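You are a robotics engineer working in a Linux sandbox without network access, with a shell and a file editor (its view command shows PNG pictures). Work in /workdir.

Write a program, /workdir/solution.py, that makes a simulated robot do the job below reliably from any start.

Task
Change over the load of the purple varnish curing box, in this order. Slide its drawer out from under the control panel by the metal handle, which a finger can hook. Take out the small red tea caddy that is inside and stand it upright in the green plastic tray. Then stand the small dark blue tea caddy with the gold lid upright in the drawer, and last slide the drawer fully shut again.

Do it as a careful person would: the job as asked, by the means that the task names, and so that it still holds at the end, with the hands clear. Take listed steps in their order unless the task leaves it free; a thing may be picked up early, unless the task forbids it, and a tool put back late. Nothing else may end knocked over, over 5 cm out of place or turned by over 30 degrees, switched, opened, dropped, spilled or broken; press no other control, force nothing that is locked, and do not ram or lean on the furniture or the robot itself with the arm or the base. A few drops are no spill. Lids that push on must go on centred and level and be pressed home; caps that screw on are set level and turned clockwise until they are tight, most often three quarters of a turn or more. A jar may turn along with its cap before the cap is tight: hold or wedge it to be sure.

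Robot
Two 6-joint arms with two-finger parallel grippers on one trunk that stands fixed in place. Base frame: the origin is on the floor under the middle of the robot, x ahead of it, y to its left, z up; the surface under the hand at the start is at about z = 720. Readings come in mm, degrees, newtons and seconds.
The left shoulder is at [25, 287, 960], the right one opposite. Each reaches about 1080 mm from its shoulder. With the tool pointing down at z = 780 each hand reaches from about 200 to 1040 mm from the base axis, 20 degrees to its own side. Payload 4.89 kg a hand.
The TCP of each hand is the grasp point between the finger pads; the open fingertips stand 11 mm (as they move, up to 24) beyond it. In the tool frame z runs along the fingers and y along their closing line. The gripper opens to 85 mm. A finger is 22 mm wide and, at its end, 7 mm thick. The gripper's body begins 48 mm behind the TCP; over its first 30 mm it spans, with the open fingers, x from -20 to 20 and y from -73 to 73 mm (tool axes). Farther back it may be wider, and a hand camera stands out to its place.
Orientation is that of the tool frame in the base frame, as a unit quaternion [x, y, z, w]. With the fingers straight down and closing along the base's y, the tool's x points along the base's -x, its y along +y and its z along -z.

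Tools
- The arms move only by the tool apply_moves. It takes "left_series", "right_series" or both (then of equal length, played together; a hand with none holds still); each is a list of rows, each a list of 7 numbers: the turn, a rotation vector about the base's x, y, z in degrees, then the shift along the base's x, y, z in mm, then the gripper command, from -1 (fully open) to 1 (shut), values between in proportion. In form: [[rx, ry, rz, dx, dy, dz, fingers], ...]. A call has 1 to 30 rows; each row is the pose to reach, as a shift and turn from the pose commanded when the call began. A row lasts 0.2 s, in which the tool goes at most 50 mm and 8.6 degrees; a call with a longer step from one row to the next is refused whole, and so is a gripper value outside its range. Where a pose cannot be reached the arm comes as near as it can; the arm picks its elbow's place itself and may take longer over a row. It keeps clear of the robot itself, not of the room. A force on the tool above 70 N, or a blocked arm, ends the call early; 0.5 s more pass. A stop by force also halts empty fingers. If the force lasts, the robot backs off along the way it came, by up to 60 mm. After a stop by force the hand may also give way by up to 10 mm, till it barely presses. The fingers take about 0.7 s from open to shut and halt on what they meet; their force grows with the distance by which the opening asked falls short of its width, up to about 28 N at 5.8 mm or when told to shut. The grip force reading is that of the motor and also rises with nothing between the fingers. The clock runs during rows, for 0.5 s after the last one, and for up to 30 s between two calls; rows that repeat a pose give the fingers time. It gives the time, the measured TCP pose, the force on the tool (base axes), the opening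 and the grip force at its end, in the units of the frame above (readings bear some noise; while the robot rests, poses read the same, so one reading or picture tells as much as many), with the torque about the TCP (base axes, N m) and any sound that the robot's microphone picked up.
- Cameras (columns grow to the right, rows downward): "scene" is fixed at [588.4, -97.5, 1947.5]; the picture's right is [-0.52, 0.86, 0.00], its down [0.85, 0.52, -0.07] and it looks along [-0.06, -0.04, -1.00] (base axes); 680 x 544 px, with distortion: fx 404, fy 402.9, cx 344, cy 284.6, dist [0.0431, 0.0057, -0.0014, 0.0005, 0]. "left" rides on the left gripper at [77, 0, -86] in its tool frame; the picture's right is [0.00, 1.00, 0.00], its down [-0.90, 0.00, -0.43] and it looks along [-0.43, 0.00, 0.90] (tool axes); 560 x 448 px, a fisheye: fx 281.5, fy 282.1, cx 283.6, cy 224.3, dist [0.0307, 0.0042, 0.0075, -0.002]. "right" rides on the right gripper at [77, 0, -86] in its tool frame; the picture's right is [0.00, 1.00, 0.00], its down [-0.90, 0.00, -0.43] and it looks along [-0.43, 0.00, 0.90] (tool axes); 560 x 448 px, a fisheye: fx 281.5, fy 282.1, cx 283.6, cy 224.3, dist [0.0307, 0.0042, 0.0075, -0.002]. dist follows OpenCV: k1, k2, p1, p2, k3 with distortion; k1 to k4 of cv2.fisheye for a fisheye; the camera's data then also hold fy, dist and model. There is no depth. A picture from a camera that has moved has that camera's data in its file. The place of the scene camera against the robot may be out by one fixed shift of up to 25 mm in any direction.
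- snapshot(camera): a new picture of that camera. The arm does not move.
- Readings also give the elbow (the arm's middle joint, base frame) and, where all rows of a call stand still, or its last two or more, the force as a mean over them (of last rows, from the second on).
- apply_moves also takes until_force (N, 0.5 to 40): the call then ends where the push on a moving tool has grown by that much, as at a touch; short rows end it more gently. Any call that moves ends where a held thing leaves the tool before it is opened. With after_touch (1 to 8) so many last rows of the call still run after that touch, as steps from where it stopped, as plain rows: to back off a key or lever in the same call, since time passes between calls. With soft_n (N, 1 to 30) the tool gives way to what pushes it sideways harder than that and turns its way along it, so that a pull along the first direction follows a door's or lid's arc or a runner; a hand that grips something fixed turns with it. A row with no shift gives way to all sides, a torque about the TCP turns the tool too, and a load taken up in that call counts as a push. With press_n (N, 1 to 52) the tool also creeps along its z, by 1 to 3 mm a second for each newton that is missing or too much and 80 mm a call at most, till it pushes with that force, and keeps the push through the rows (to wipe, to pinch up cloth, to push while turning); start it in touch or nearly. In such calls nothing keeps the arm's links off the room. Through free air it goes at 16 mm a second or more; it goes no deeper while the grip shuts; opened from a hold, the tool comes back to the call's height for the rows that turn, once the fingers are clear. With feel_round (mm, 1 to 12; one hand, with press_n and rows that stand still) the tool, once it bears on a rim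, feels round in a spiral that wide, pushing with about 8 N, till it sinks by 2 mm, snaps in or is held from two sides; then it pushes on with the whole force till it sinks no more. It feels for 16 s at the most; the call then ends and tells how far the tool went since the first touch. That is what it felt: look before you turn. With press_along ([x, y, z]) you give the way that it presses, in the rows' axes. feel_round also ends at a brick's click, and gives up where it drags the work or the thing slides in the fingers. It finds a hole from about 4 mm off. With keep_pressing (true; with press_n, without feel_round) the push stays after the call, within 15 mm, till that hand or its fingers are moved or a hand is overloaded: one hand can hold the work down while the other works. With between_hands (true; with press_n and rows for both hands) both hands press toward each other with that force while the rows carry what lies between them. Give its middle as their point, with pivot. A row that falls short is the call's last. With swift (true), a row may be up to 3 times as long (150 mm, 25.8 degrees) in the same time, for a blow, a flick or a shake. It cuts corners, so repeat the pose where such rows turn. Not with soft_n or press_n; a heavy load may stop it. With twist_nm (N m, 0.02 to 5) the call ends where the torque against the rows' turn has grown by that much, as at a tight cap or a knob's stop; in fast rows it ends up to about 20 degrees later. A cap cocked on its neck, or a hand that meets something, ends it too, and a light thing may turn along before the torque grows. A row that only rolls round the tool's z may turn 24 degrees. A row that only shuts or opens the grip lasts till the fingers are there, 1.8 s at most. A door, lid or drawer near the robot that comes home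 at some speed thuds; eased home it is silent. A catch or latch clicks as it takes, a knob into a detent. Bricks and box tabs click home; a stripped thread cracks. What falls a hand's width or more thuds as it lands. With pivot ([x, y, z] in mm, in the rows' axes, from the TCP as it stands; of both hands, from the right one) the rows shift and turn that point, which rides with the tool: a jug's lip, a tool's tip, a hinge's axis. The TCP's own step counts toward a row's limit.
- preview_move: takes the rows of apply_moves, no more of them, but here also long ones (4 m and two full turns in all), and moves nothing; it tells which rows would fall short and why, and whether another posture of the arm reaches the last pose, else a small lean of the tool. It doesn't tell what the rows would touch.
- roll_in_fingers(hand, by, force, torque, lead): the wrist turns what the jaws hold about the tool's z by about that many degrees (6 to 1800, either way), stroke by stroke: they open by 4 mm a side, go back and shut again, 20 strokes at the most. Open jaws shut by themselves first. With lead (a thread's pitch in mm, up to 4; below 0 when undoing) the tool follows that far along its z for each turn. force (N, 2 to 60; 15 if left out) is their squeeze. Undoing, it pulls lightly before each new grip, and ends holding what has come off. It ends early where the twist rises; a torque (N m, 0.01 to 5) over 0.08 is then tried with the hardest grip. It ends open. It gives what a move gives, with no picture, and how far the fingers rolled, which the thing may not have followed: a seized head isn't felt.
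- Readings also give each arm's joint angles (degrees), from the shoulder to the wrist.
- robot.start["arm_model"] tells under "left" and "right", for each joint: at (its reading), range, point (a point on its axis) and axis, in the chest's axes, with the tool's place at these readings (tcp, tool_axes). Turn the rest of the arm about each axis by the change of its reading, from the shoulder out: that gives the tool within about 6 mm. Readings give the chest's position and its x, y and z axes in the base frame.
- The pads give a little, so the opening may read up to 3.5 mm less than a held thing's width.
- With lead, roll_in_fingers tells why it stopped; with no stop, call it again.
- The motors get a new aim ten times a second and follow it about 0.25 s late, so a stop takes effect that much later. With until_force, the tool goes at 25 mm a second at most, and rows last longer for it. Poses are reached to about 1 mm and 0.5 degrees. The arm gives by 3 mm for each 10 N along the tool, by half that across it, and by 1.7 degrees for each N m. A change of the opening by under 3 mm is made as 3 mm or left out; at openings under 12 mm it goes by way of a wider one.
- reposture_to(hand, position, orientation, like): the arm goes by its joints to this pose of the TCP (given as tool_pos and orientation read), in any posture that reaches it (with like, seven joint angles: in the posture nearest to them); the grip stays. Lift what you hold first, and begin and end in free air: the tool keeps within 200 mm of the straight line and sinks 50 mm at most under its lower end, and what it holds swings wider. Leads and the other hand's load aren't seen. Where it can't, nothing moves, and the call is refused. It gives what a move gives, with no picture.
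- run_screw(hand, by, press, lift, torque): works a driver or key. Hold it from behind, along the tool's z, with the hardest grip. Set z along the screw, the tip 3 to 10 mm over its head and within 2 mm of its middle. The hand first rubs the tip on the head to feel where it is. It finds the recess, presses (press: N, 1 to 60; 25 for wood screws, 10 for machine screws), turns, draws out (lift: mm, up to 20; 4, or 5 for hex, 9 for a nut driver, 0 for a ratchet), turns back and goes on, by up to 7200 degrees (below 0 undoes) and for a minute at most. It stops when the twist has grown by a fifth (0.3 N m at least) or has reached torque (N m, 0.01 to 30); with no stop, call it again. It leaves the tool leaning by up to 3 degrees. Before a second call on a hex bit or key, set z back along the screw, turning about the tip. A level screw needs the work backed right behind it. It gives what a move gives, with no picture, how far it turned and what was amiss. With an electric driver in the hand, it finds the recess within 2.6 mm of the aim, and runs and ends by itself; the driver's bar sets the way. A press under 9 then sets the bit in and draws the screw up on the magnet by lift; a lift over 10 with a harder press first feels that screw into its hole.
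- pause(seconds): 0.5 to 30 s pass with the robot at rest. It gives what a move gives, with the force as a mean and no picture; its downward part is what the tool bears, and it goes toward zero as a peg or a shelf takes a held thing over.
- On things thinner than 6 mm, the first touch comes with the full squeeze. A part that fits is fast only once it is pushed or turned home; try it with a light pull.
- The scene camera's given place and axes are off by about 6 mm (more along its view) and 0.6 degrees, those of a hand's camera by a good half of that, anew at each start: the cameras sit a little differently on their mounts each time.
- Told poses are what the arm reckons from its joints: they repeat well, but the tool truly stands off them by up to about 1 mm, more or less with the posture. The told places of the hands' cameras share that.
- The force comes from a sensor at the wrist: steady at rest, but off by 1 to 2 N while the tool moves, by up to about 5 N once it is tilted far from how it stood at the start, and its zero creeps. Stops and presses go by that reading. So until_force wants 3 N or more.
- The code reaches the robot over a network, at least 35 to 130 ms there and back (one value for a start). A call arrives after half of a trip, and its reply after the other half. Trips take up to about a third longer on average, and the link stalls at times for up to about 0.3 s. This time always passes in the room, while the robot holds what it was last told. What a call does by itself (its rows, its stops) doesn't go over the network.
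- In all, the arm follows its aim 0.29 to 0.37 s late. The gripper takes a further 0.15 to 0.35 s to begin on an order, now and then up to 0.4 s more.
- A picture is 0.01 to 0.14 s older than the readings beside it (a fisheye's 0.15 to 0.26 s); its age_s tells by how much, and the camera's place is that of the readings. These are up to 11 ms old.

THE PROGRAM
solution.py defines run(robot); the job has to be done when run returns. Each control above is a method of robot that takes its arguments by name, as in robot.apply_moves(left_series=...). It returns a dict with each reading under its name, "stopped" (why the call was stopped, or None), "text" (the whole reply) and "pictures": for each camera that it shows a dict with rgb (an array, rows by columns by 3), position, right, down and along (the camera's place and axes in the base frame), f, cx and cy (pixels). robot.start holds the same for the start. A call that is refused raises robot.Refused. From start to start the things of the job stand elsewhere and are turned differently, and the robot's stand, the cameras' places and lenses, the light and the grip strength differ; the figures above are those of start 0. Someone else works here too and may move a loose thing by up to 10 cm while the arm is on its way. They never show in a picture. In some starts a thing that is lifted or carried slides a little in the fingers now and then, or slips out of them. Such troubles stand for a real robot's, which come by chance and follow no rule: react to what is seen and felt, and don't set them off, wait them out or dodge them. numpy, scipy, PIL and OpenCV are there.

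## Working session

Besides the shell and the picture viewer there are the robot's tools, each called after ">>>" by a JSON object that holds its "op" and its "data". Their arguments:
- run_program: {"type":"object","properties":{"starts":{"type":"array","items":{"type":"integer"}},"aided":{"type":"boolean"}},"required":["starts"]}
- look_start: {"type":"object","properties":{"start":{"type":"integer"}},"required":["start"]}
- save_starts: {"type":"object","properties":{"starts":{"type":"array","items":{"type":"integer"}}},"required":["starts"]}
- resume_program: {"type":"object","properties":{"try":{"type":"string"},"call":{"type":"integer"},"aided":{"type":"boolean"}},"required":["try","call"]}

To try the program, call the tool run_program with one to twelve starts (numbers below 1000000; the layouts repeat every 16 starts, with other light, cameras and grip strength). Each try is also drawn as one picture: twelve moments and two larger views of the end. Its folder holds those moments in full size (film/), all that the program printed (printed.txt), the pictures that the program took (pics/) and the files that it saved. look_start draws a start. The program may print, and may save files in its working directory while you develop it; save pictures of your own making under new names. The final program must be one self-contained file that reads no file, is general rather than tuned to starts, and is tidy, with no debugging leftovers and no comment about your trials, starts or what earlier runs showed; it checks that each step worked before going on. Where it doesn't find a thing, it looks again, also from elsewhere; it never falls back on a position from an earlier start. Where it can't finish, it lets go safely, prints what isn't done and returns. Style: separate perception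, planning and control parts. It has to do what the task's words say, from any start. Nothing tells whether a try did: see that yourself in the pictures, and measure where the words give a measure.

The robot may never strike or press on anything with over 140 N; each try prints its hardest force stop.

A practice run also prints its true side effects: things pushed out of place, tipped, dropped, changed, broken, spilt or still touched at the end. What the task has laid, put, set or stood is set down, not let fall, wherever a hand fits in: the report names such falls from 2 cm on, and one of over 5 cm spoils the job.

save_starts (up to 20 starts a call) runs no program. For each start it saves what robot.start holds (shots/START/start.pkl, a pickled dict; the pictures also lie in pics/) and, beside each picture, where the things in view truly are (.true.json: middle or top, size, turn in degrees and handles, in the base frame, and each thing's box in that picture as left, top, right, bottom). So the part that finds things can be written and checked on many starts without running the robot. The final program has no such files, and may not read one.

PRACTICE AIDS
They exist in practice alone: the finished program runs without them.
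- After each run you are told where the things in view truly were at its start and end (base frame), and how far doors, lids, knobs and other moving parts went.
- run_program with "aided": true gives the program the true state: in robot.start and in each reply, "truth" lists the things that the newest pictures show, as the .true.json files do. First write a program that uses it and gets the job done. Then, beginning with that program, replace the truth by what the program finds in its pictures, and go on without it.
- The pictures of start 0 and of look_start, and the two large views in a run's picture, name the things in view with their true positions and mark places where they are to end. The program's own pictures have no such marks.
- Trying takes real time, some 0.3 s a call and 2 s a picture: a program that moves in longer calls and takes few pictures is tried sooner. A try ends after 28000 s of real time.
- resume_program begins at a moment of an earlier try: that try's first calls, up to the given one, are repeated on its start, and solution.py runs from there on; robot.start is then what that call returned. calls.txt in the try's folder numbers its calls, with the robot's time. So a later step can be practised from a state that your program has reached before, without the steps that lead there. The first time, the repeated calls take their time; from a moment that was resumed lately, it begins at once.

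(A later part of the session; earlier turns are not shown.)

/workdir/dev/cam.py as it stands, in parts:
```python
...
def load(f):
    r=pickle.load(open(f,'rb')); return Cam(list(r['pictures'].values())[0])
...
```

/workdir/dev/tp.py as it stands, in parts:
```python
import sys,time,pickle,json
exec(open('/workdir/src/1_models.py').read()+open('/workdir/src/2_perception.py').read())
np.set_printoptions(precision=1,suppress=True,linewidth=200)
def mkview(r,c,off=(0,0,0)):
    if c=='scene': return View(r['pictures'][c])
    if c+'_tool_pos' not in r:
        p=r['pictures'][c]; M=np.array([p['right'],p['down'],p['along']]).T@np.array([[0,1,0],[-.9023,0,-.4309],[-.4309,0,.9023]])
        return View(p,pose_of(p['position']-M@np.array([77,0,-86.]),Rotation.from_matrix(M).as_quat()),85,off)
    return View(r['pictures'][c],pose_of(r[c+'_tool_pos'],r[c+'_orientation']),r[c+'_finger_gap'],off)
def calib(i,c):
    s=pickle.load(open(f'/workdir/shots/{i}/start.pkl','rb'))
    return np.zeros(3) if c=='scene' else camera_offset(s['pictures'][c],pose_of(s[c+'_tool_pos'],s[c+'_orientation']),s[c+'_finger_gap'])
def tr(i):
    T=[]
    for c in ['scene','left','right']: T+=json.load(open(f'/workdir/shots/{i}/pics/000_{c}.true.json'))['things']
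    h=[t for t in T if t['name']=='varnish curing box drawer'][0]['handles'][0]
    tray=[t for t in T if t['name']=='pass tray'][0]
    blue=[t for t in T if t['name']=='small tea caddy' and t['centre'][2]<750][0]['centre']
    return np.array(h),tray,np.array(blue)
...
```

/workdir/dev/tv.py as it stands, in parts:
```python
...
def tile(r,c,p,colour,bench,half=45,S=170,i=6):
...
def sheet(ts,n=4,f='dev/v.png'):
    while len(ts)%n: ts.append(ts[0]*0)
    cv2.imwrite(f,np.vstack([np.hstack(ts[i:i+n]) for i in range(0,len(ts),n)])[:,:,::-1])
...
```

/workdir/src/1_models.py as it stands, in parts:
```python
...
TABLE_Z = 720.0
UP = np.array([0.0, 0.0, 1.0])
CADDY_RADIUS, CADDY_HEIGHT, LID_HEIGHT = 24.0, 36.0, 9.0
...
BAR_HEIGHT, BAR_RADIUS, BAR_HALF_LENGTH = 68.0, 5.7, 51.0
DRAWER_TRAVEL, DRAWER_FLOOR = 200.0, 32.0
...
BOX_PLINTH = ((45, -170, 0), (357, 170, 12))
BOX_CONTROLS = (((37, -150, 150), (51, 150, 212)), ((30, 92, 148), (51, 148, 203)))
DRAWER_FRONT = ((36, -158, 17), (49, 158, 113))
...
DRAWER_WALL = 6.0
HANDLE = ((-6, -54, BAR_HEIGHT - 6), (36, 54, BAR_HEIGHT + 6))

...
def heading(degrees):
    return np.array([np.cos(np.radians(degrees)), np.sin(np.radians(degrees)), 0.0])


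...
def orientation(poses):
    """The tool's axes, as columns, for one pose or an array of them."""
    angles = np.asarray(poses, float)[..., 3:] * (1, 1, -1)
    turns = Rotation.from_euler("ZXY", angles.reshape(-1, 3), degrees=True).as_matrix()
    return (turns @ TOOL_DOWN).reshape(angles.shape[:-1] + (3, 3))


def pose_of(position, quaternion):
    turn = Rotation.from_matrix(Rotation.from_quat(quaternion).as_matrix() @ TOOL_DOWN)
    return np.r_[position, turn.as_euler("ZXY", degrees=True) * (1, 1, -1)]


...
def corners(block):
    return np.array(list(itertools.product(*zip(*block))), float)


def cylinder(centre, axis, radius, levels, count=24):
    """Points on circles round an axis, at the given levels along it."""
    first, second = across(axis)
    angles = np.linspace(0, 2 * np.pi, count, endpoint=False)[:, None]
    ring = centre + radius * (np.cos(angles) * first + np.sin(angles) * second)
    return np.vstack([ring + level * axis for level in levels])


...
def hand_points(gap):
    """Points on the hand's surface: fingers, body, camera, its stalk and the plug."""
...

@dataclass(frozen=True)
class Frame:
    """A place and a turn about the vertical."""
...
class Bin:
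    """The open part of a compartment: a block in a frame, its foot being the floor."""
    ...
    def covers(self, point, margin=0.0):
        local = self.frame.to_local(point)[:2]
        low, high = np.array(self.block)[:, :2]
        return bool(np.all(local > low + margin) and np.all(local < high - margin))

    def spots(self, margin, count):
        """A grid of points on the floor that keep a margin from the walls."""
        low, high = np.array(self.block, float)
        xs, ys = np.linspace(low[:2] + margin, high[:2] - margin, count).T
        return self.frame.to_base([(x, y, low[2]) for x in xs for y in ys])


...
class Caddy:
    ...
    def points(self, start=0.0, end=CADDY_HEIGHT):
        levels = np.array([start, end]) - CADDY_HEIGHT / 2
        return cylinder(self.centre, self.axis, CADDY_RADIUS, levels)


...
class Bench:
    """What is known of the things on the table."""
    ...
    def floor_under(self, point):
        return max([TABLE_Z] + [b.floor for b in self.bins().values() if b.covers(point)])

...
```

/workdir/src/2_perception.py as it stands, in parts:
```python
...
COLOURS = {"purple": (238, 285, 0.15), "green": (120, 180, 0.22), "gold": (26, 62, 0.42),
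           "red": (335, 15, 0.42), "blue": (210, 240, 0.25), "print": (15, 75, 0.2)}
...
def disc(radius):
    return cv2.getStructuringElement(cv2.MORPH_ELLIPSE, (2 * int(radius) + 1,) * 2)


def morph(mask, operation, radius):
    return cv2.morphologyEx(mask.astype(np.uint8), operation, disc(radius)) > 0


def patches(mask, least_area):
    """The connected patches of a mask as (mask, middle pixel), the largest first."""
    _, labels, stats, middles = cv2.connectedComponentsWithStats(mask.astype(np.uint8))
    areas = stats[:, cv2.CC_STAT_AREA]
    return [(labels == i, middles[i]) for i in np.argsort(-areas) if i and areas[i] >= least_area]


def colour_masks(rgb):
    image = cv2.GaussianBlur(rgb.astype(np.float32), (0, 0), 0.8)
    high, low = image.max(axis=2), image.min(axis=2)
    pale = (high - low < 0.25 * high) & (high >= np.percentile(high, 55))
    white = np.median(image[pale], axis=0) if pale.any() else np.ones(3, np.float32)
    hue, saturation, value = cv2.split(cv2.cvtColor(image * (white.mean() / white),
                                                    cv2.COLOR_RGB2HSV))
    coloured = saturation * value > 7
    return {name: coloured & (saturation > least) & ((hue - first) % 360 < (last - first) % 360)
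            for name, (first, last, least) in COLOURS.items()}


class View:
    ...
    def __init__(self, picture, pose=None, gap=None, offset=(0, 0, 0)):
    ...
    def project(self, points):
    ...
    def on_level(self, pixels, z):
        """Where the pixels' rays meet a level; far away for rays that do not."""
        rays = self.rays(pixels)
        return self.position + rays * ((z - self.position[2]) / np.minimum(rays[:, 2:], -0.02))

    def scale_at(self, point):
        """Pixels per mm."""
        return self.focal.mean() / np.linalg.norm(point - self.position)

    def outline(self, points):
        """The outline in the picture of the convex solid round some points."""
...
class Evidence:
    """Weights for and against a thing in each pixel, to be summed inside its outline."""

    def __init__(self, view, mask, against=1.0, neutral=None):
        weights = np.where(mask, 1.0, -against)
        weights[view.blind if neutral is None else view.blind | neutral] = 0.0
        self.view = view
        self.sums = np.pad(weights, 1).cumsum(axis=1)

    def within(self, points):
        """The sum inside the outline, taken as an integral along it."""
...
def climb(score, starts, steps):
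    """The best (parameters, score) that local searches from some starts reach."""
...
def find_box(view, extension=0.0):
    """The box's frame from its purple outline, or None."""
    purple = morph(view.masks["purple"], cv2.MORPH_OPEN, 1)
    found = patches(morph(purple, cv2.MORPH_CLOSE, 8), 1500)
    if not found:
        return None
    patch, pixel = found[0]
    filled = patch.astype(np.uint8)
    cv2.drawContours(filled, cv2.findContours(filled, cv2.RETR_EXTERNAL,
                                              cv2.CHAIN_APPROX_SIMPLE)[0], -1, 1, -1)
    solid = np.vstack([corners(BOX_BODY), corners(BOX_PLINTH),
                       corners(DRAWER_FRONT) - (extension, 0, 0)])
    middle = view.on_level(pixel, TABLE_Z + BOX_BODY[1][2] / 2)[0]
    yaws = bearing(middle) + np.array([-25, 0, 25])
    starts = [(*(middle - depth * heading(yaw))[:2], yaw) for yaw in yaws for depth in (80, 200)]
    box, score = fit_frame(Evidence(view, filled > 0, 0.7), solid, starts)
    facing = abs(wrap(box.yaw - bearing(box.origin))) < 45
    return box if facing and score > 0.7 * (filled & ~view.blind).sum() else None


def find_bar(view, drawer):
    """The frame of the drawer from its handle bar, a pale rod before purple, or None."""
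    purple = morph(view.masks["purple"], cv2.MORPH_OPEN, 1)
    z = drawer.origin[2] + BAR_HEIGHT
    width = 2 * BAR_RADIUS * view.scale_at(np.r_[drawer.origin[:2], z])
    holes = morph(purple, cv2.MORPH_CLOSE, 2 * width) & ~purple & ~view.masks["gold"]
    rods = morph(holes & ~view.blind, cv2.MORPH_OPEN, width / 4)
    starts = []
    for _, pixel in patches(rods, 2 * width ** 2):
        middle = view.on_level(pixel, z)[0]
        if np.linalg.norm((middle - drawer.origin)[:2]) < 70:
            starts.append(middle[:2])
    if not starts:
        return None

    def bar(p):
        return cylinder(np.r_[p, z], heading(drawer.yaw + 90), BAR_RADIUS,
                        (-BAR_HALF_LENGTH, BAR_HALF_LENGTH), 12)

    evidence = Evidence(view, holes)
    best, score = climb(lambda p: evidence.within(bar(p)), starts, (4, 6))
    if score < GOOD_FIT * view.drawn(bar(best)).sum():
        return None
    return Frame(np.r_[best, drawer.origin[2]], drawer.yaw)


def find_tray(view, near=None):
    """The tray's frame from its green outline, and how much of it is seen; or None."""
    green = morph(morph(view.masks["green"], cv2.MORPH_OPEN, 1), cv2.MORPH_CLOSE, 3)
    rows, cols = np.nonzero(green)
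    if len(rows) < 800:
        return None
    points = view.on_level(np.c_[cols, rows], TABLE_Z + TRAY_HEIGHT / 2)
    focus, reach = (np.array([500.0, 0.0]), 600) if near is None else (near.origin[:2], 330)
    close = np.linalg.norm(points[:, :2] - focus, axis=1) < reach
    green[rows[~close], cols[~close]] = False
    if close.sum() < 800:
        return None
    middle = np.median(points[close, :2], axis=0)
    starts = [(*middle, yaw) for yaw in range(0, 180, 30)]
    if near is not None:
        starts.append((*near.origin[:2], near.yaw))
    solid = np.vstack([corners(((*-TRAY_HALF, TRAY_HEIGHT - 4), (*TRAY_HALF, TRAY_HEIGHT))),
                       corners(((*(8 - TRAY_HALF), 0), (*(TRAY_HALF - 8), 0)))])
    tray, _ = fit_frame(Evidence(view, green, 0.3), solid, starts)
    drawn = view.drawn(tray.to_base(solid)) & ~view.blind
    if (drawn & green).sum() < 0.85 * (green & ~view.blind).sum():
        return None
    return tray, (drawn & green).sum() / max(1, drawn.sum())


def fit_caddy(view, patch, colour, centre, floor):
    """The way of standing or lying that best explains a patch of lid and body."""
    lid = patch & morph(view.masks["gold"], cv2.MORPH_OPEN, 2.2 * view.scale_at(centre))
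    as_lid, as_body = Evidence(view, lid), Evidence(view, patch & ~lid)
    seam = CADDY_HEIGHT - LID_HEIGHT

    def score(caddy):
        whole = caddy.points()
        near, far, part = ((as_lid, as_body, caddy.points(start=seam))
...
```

View /workdir/dev/v.png

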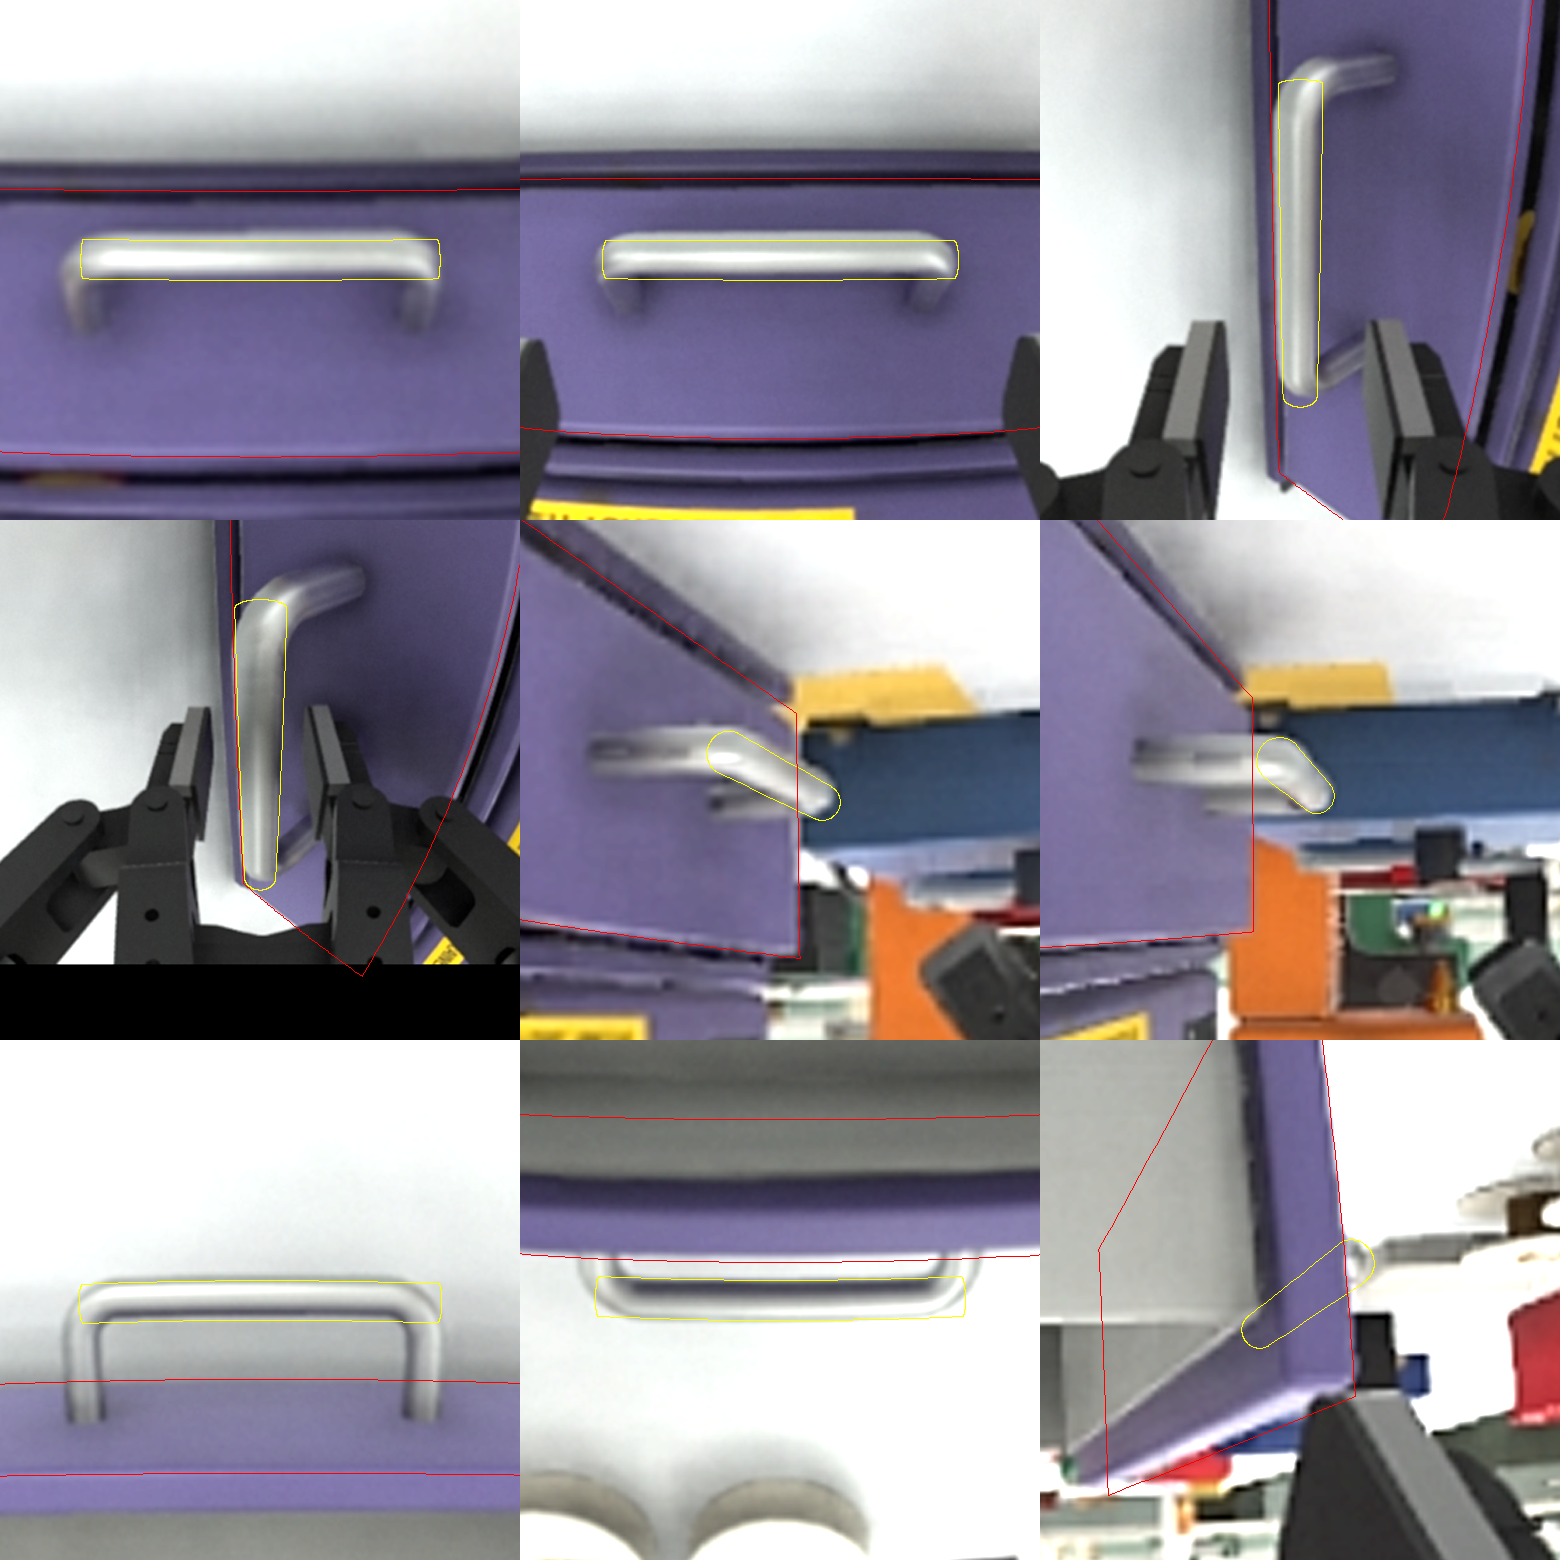

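```bash
cd /workdir && cat > dev/tf.py <<'EOF'
exec(open('/workdir/dev/tp.py').read().split("if __name__")[0])
ts=[]
for i,c in [(6,'left'),(2,'left'),(6,'right'),(10,'left'),(13,'left'),(15,'right')]:
    s=pickle.load(open(f'/workdir/shots/{i}/start.pkl','rb')); v=mkview(s,c,calib(i,c)); pose=pose_of(s[c+'_tool_pos'],s[c+'_orientation'])
    row=[]
    for side,x0 in ((-1,115),(1,355)):
        k=4; a=cv2.resize(s['pictures'][c]['rgb'][250:380,x0:x0+100],None,fx=k,fy=k,interpolation=cv2.INTER_CUBIC)
        a=(255*(a/255.)**0.6).astype(np.uint8)
        for blk in [((-11,side*43.75,-26),(11,side*43.75,11)),((11,side*45.05,-26),(11,side*50.5,11))]:
            o=(v.outline(pose[:3]+corners(blk)@orientation(pose).T)-(x0,250)+.5)*k-.5
            cv2.polylines(a,[o.round().astype(np.int32)],True,(255,0,0))
        row.append(a)
    ts.append(np.hstack(row))
cv2.imwrite('dev/v.png',np.vstack([np.hstack(ts[i:i+2]) for i in (0,2,4)])[:,:,::-1])
EOF
python3 dev/tf.py
```

```text
(no output)
```

View /workdir/dev/v.png

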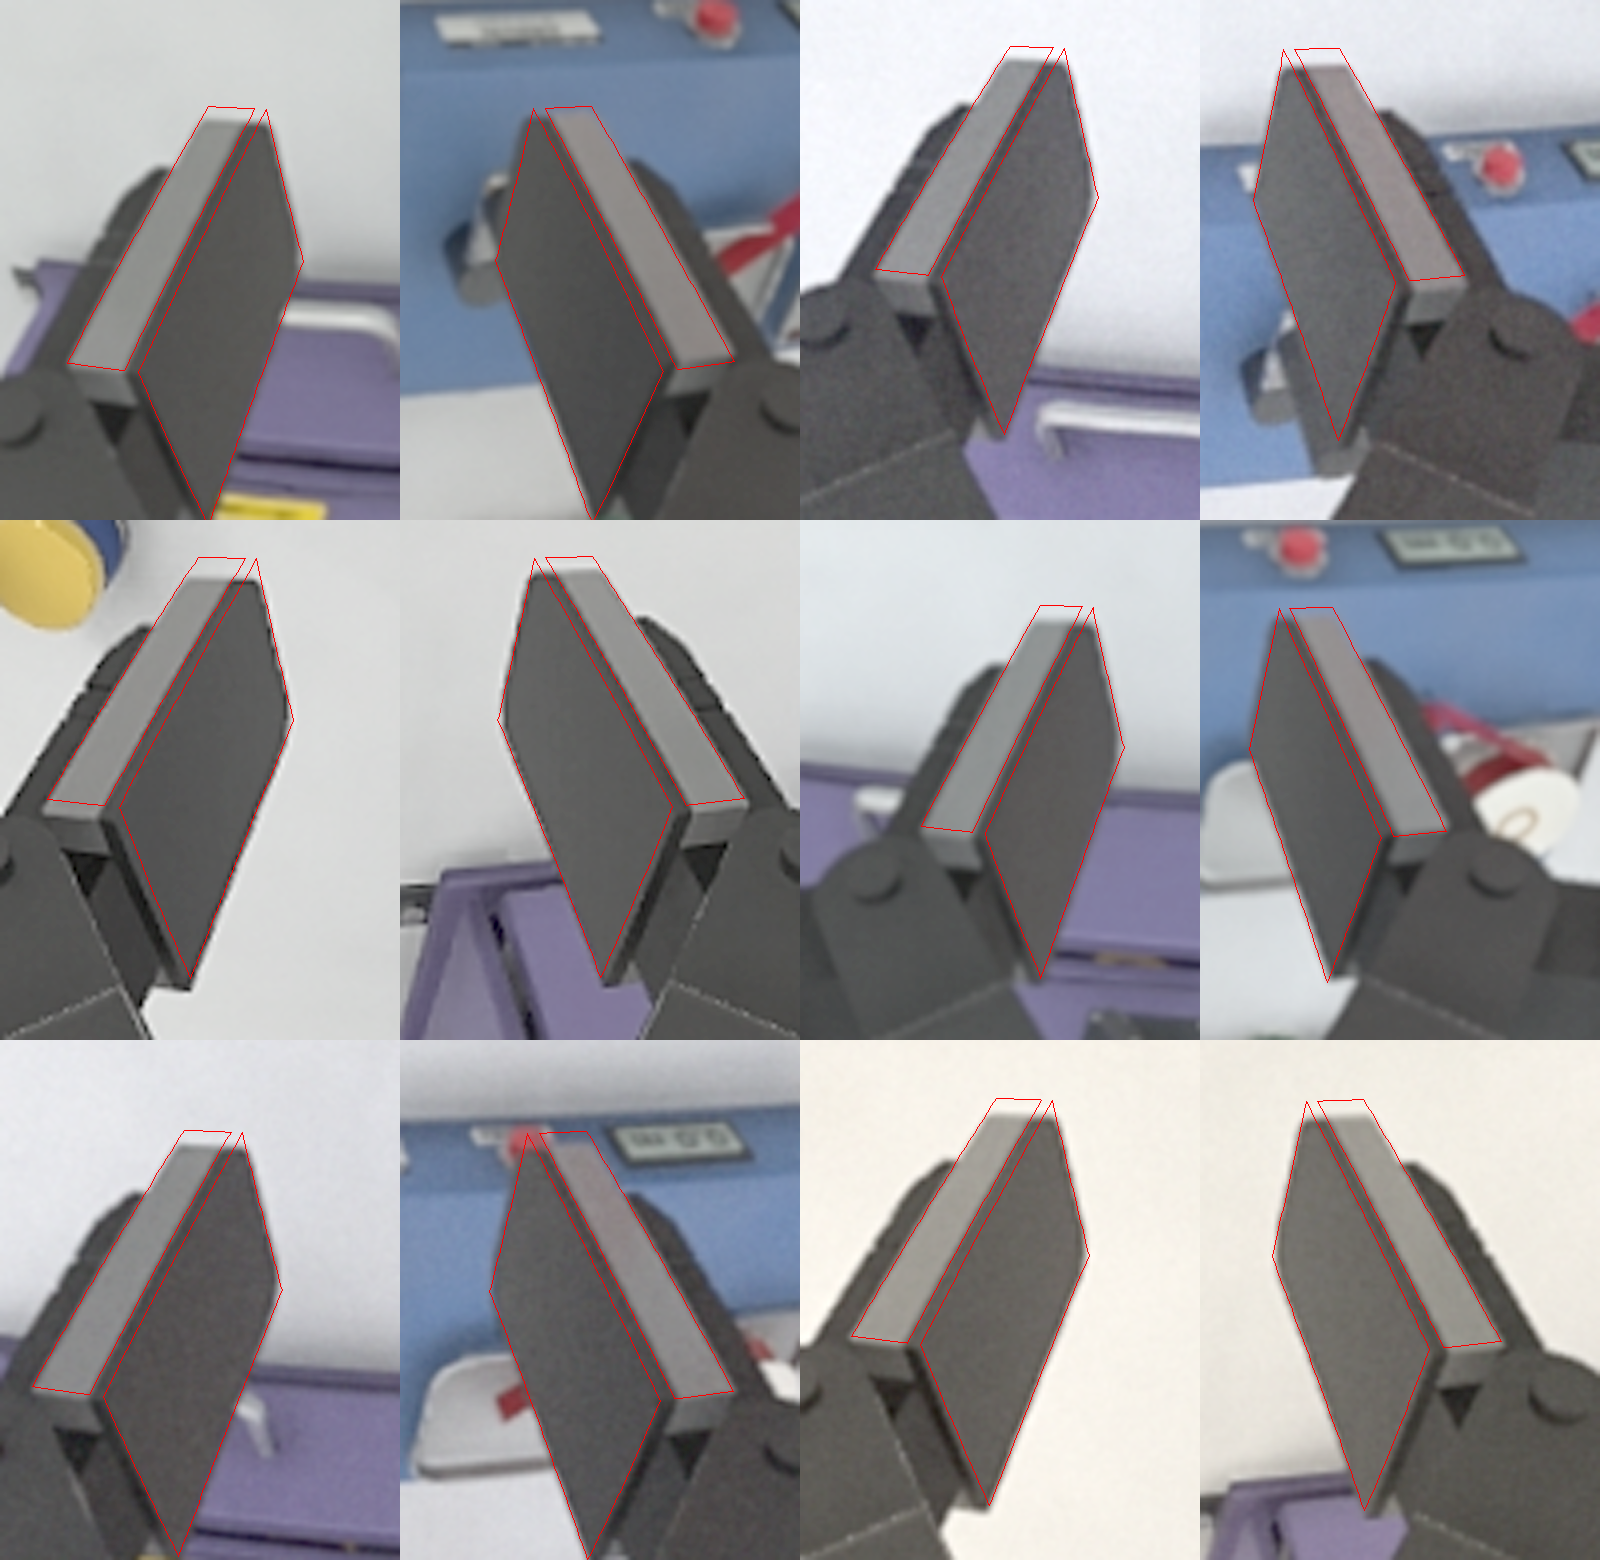

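```bash
cd /workdir && python3 - <<'EOF'
p='src/2_perception.py'; s=open(p).read()
a=s.index('def fit_caddy'); 
s=s[:a]+'''def overlap(first, second, slack=1.0):
    return ((first & second).sum() + slack) / ((first | second).sum() + slack)


def fit_caddy(view, patch, colour, centre, floor):
    """The way of standing or lying that best explains a patch of lid and body."""
    lid = patch & morph(view.masks["gold"], cv2.MORPH_OPEN, 2.2 * view.scale_at(centre))
    as_lid = Evidence(view, np.where(lid, 1.0, -1.0))
    as_body = Evidence(view, np.where(lid, -1.0, np.where(patch, 1.0, -0.5)))

    def front(caddy):
        """Whether the lid faces the camera, and the part that does."""
        lid_first = np.dot(view.position - caddy.centre, caddy.axis) > 0
        seam = CADDY_HEIGHT - LID_HEIGHT
        return lid_first, caddy.points(start=seam) if lid_first else caddy.points(end=seam)

    def score(caddy):
        lid_first, part = front(caddy)
        near, far = (as_lid, as_body) if lid_first else (as_body, as_lid)
        return far.within(caddy.points()) + near.within(part) - far.within(part)

    def on_end(sense):
        return lambda p: Caddy(np.r_[p, floor + CADDY_HEIGHT / 2], sense * UP)

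    def on_side(p):
        return Caddy(np.r_[p[:2], floor + CADDY_RADIUS], heading(p[2]))

    turned = max(((*centre[:2], yaw) for yaw in range(0, 360, 30)), key=lambda p: score(on_side(p)))
    fits = []
    for model, start in ((on_end(1), centre[:2]), (on_end(-1), centre[:2]), (on_side, turned)):
        best, value = climb(lambda p: score(model(p)), [start], (5, 5, 12)[:len(start)])
        fits.append((value, model(best)))
    caddy = max(fits, key=lambda fit: fit[0])[1]
    whole = view.drawn(caddy.points())
    shown = whole & ~view.blind
    lid_first, part = front(caddy)
    lid_shown = shown & (view.drawn(part) == lid_first)
    fit = (overlap(shown, patch) + overlap(lid_shown, lid, 0.03 * whole.sum())) / 2
    return replace(caddy, fit=fit * min(1.0, 0.25 + shown.sum() / max(1, whole.sum())),
                   colour_seen=(shown & view.masks[colour]).sum() > max(0.06 * whole.sum(), 15))


def find_caddies(view, colour, bench):
    """All that looks like the caddy of this colour, the best fit first."""
    other = view.masks["blue" if colour == "red" else "red"]
    core = morph(view.masks["gold"] | view.masks[colour], cv2.MORPH_OPEN, 1)
    joined = morph(core | (view.masks["print"] & morph(core, cv2.MORPH_DILATE, 2)),
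                   cv2.MORPH_CLOSE, 3)
    found = []
    for patch, pixel in patches(joined & ~view.blind, 40):
        floor = bench.floor_under(view.on_level(pixel, TABLE_Z + DRAWER_FLOOR + CADDY_RADIUS)[0])
        centre = view.on_level(pixel, floor + CADDY_RADIUS)[0]
        size = patch.sum() / (np.pi * (CADDY_RADIUS * view.scale_at(centre)) ** 2)
        if not (0.4 < size < 2.2 and WORK_AREA.covers(centre)):
            continue
        caddy = fit_caddy(view, patch, colour, centre, floor)
        drawn = view.drawn(caddy.points())
        rival = (drawn & other).sum() > max((drawn & view.masks[colour]).sum(), 0.03 * drawn.sum())
        if caddy.fit > 0.5 and not rival:
            found.append(caddy)
    return sorted(found, key=lambda caddy: -caddy.fit)


def find_bare_spots(view):
    """Points on the table round which it is white and even."""
    bare = view.masks["bare"]
    return [spot for spot in WORK_AREA.spots(200, 13)
            if (inside := bare[view.drawn(cylinder(spot, UP, 120, [0]))]).size
            and inside.mean() > 0.99]
'''
s=s.replace('''    return {name: coloured & (saturation > least) & ((hue - first) % 360 < (last - first) % 360)
            for name, (first, last, least) in COLOURS.items()}
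''','''    masks = {name: coloured & (saturation > least) & ((hue - first) % 360 < (last - first) % 360)
             for name, (first, last, least) in COLOURS.items()}
    uneven = cv2.morphologyEx(value, cv2.MORPH_GRADIENT, disc(2)) > 0.15 * value
    masks["bare"] = (saturation < 0.12) & (value > 0.6 * white.mean()) & ~uneven
    return masks
''')
s=s.replace('''    def __init__(self, view, mask, against=1.0, neutral=None):
        weights = np.where(mask, 1.0, -against)
        weights[view.blind if neutral is None else view.blind | neutral] = 0.0
        self.view = view
        self.sums = np.pad(weights, 1).cumsum(axis=1)
''','''    def __init__(self, view, weights):
        self.view = view
        self.sums = np.pad(np.where(view.blind, 0.0, weights), 1).cumsum(axis=1)
''')
s=s.replace("Evidence(view, filled > 0, 0.7)","Evidence(view, np.where(filled, 1.0, -0.7))").replace("Evidence(view, holes)","Evidence(view, np.where(holes, 1.0, -1.0))").replace("Evidence(view, green, 0.3)","Evidence(view, np.where(green, 1.0, -0.3))")
open(p,'w').write(s)
p='src/1_models.py'; s=open(p).read()
s=s.replace('''@dataclass(frozen=True)
class Caddy:''','''TABLE = Frame(np.array([0.0, 0.0, TABLE_Z]), 0.0)
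WORK_AREA = Bin(TABLE, ((170, -900, 0), (1250, 900, 0)))


@dataclass(frozen=True)
class Caddy:''')
s=s.replace("BOX_CONTROLS = (((37, -150, 150), (51, 150, 212)), ((30, 92, 148), (51, 148, 203)))","BOX_CONTROLS = (((37, -150, 0), (51, 150, 212)), ((30, 92, 0), (51, 148, 203)))")
s=s.replace("HANDLE = ((-6, -54, BAR_HEIGHT - 6),","HANDLE = ((-6, -54, 0),")
open(p,'w').write(s)
EOF
cat > dev/t3.py <<'EOF'
exec(open('/workdir/dev/tp.py').read().split("if __name__")[0])
ts=[]
for i in range(16):
    s=pickle.load(open(f'/workdir/shots/{i}/start.pkl','rb')); h,tray,blue=tr(i); v=mkview(s,'scene')
    sp=find_bare_spots(v)
    print(i,len(sp),[[((k.centre-blue)[:2],int(k.axis[2]),round(float(k.fit),2),int(k.colour_seen)) for k in find_caddies(mkview(s,c,calib(i,c)),'blue',Bench())] for c in ('scene','left','right')], s['left_tool_pos'],s['right_tool_pos'])
    if i in (0,5,11,12):
        a=s['pictures']['scene']['rgb'].copy(); a[~v.masks['bare']]//=2
        for q in sp: cv2.circle(a,tuple(v.project(q[None])[0].round().astype(int)),3,(255,0,0),-1)
        ts.append(a)
    if i==0: print('pole',v.on_level([499,126],800), 'plate',v.on_level([[291,118],[628,298],[316,68]],800))
cv2.imwrite('dev/v2.png',np.vstack([np.hstack(ts[i:i+2]) for i in (0,2)])[:,:,::-1])
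print(len(hand_points(85)))
EOF
python3 dev/t3.py; python3 dev/tv.py
```

```text
0 35 [[(array([-8.6, 11.2]), 1, 0.83, 0)], [], [(array([-1.1, -2.3]), 1, 0.77, 1)]] [538.6, 155.8, 1012.1] [608.6, -363.3, 1065.5]
pole [[-105.5    6.2  800. ]] plate [[ 182.  -522.4  800. ]
 [ 144.3  556.   800. ]
 [  17.7 -537.1  800. ]]
1 47 [[(array([  9.8, -16.6]), 1, 0.8, 0)], [(array([ -68.8, 1202.6]), 0, 0.69, 1), (array([-4.5, -8. ]), 0, 0.53, 1)], [(array([-1.1, -2.1]), 1, 0.85, 1)]] [537.7, 159.2, 1041.3] [564.3, -287.4, 1041.9]
2 33 [[(array([ -3.5, -16.3]), 1, 0.87, 0), (array([-133.2,  972.2]), 0, 0.53, 0)], [(array([-8.3, -2. ]), 1, 0.68, 1)], [(array([-1.9, -5.2]), 1, 0.78, 1)]] [562.6, 213.2, 1038.4] [604.2, -282.7, 974.8]
3 27 [[(array([5.8, 9. ]), 1, 0.82, 0)], [(array([-6.5,  0.7]), 1, 0.69, 1), (array([-190.7, 1020.9]), 0, 0.61, 1), (array([ 79.6, 928.3]), 0, 0.51, 1)], [(array([ 1.8, -2.5]), 1, 0.85, 1)]] [532.0, 177.3, 1003.1] [510.4, -230.2, 1027.4]
4 25 [[(array([-5.1,  1.3]), 1, 0.85, 0), (array([152.7, 936.9]), 1, 0.59, 0)], [(array([-2.6, -4.6]), 1, 0.81, 1)], [(array([-3.4, -1.7]), 1, 0.92, 0)]] [529.7, 183.3, 1057.2] [697.7, -306.3, 985.8]
5 15 [[(array([ 22. , -11.5]), 1, 0.86, 0)], [], [(array([-0.6, -3.8]), 1, 0.83, 1)]] [594.6, 221.2, 982.6] [577.7, -302.3, 981.2]
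6 24 [[(array([ 12.5, -10.8]), 1, 0.85, 0)], [], [(array([ 0.6, -1.2]), 1, 0.87, 1)]] [641.5, 226.5, 1055.6] [673.3, -271.2, 968.4]
7 27 [[(array([2.6, 6. ]), 1, 0.9, 0), (array([-177.6, 1223.9]), 0, 0.69, 1), (array([ -42.6, 1061. ]), 1, 0.55, 0)], [], [(array([-2.5, -0.1]), 1, 0.87, 0)]] [550.4, 107.2, 991.1] [624.6, -319.5, 1003.5]
8 14 [[(array([16.8, -4.9]), 1, 0.8, 0)], [(array([ -72.6, 1113.9]), 0, 0.65, 1)], [(array([-1.3,  1.1]), 1, 0.88, 0)]] [578.2, 176.4, 1012.7] [691.0, -267.1, 989.0]
9 18 [[(array([-4.6, -5.5]), 1, 0.85, 0), (array([-104.,  886.]), 1, 0.58, 0)], [(array([ 0.6, -1.2]), 1, 0.74, 1)], [(array([-5.3,  2.2]), 1, 0.81, 1)]] [538.6, 153.1, 987.2] [521.3, -206.0, 1028.4]
10 44 [[(array([-11.3, -11.2]), 1, 0.85, 0), (array([ -2.1, 957.7]), 1, 0.56, 0)], [(array([ 26. , 956.8]), 1, 0.51, 0)], [(array([-2.2, -0. ]), 1, 0.85, 0)]] [678.1, 316.2, 1071.4] [570.1, -264.8, 1050.5]
11 22 [[(array([-15.8, -32.1]), 0, 0.59, 0)], [(array([-243.3, 1223.2]), 1, 0.88, 1), (array([-0.6, -5.7]), 1, 0.7, 1)], []] [538.8, 154.3, 1024.5] [654.0, -288.7, 991.3]
12 13 [[(array([25.9, -4.9]), 1, 0.87, 0)], [(array([  5.3, -23.4]), 1, 0.71, 1)], []] [536.9, 160.2, 993.6] [596.7, -389.8, 973.8]
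13 41 [[(array([-18.6,   6.7]), 1, 0.79, 0)], [(array([-12.4, 915.1]), 0, 0.59, 0)], [(array([-3.7, -2. ]), 1, 0.84, 0)]] [642.4, 304.5, 1064.4] [556.5, -270.4, 1045.2]
14 22 [[(array([15.9, 12.1]), 1, 0.82, 0), (array([-374.6, 1093.2]), 1, 0.53, 0)], [(array([-473.4, 1223.6]), 0, 0.75, 1)], [(array([-0.7, -3.1]), 1, 0.52, 1)]] [538.6, 155.6, 1054.6] [621.7, -299.6, 980.5]
15 26 [[(array([-9. , -0.9]), 1, 0.71, 0), (array([ 11.9, 884.5]), 1, 0.55, 0)], [(array([ -4.9, -10. ]), 1, 0.75, 1)], [(array([ 0.4, -0.8]), 1, 0.91, 0)]] [534.3, 168.8, 982.6] [596.1, -336.1, 981.9]
758
```

View /workdir/dev/v2.png

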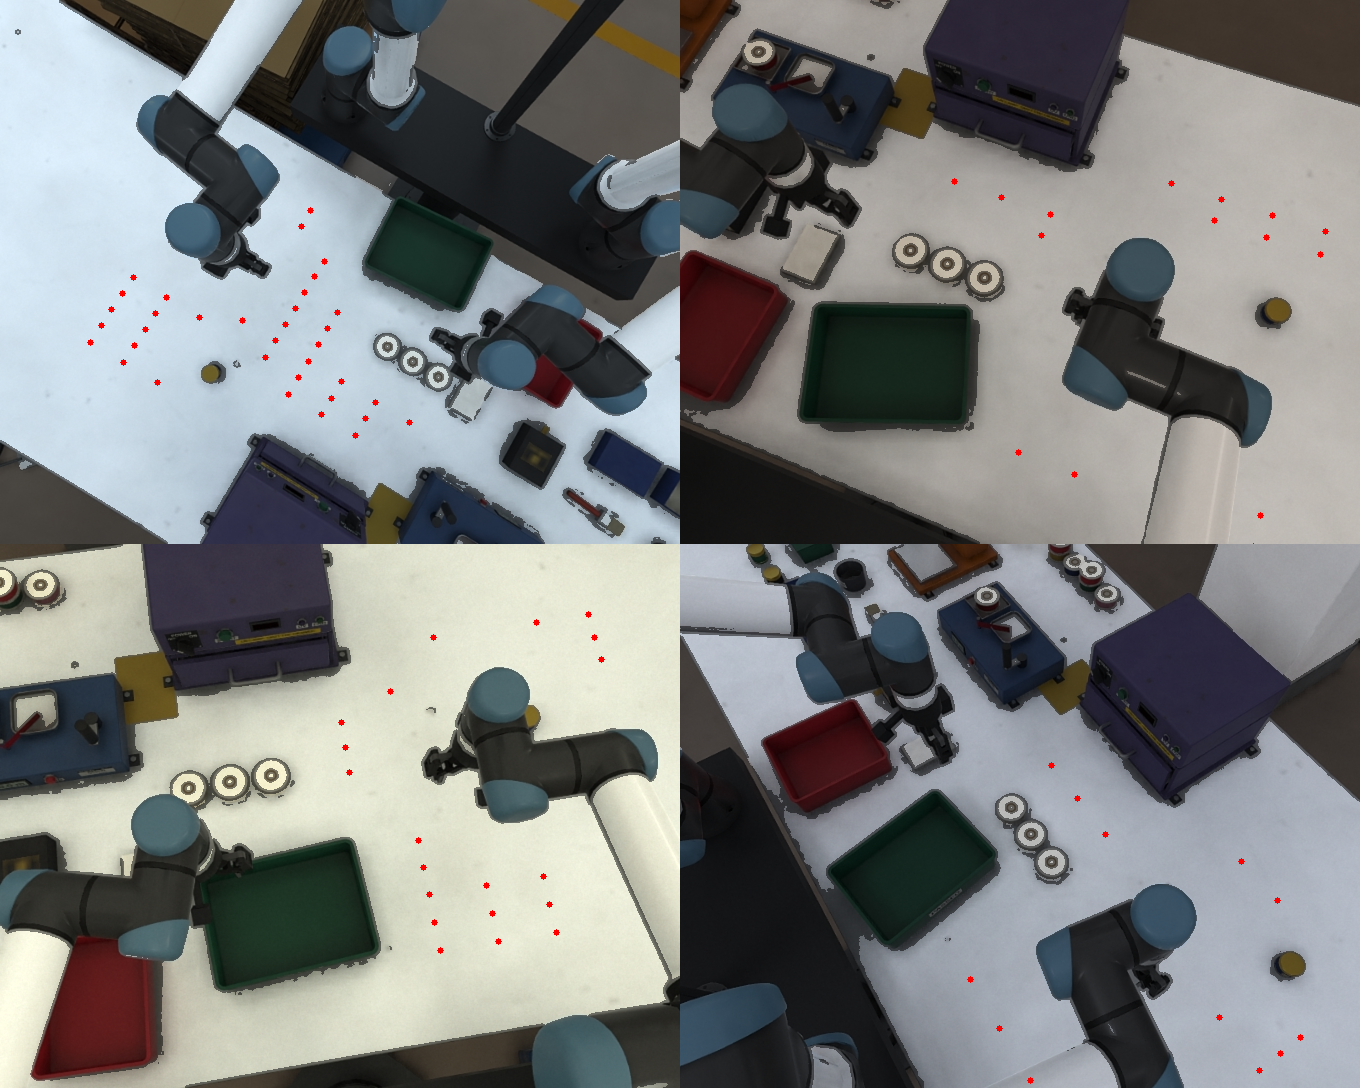

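```bash
cd /workdir && cat > dev/t4.py <<'EOF'
exec(open('/workdir/dev/tv.py').read().split("if __name__=='__main__':\n    ts")[0])
ts=[]
for i in range(16):
    s=pickle.load(open(f'/workdir/shots/{i}/start.pkl','rb')); h,tray,blue=tr(i)
    for c in ('scene','left'):
        for k in find_caddies(mkview(s,c,calib(i,c)),'blue',Bench()):
            if np.linalg.norm(k.centre-blue)>60:
                print(i,c,k.centre,k.fit); ts.append(tile(s,c,k.centre,'blue',Bench(),90,i=i))
sheet(ts)
EOF
python3 dev/t4.py
```

```text
1 left [588.2 720.6 744. ] 0.6912565077724033
2 scene [629.8 568.2 744. ] 0.5339134155908993
3 left [536.3 668.9 744. ] 0.6139099192928443
3 left [806.6 576.3 744. ] 0.5129643052630561
4 scene [676.7 561.9 738. ] 0.588121080427862
7 scene [436.4 693.9 744. ] 0.6855654896977399
7 scene [571.4 531.  738. ] 0.5456463817767696
8 left [587.4 669.9 744. ] 0.654156221243184
9 scene [664. 567. 738.] 0.584230485689563
10 scene [643.9 563.7 738. ] 0.5581334815455652
10 left [672.  562.8 738. ] 0.511123386038804
11 left [590.7 728.2 738. ] 0.8815028901734103
13 left [674.6 571.1 744. ] 0.5910500313704117
14 scene [633.4 589.2 738. ] 0.5329097897910554
14 left [534.6 719.6 744. ] 0.7483707555064902
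15 scene [618.9 519.5 738. ] 0.5467005858772742
```

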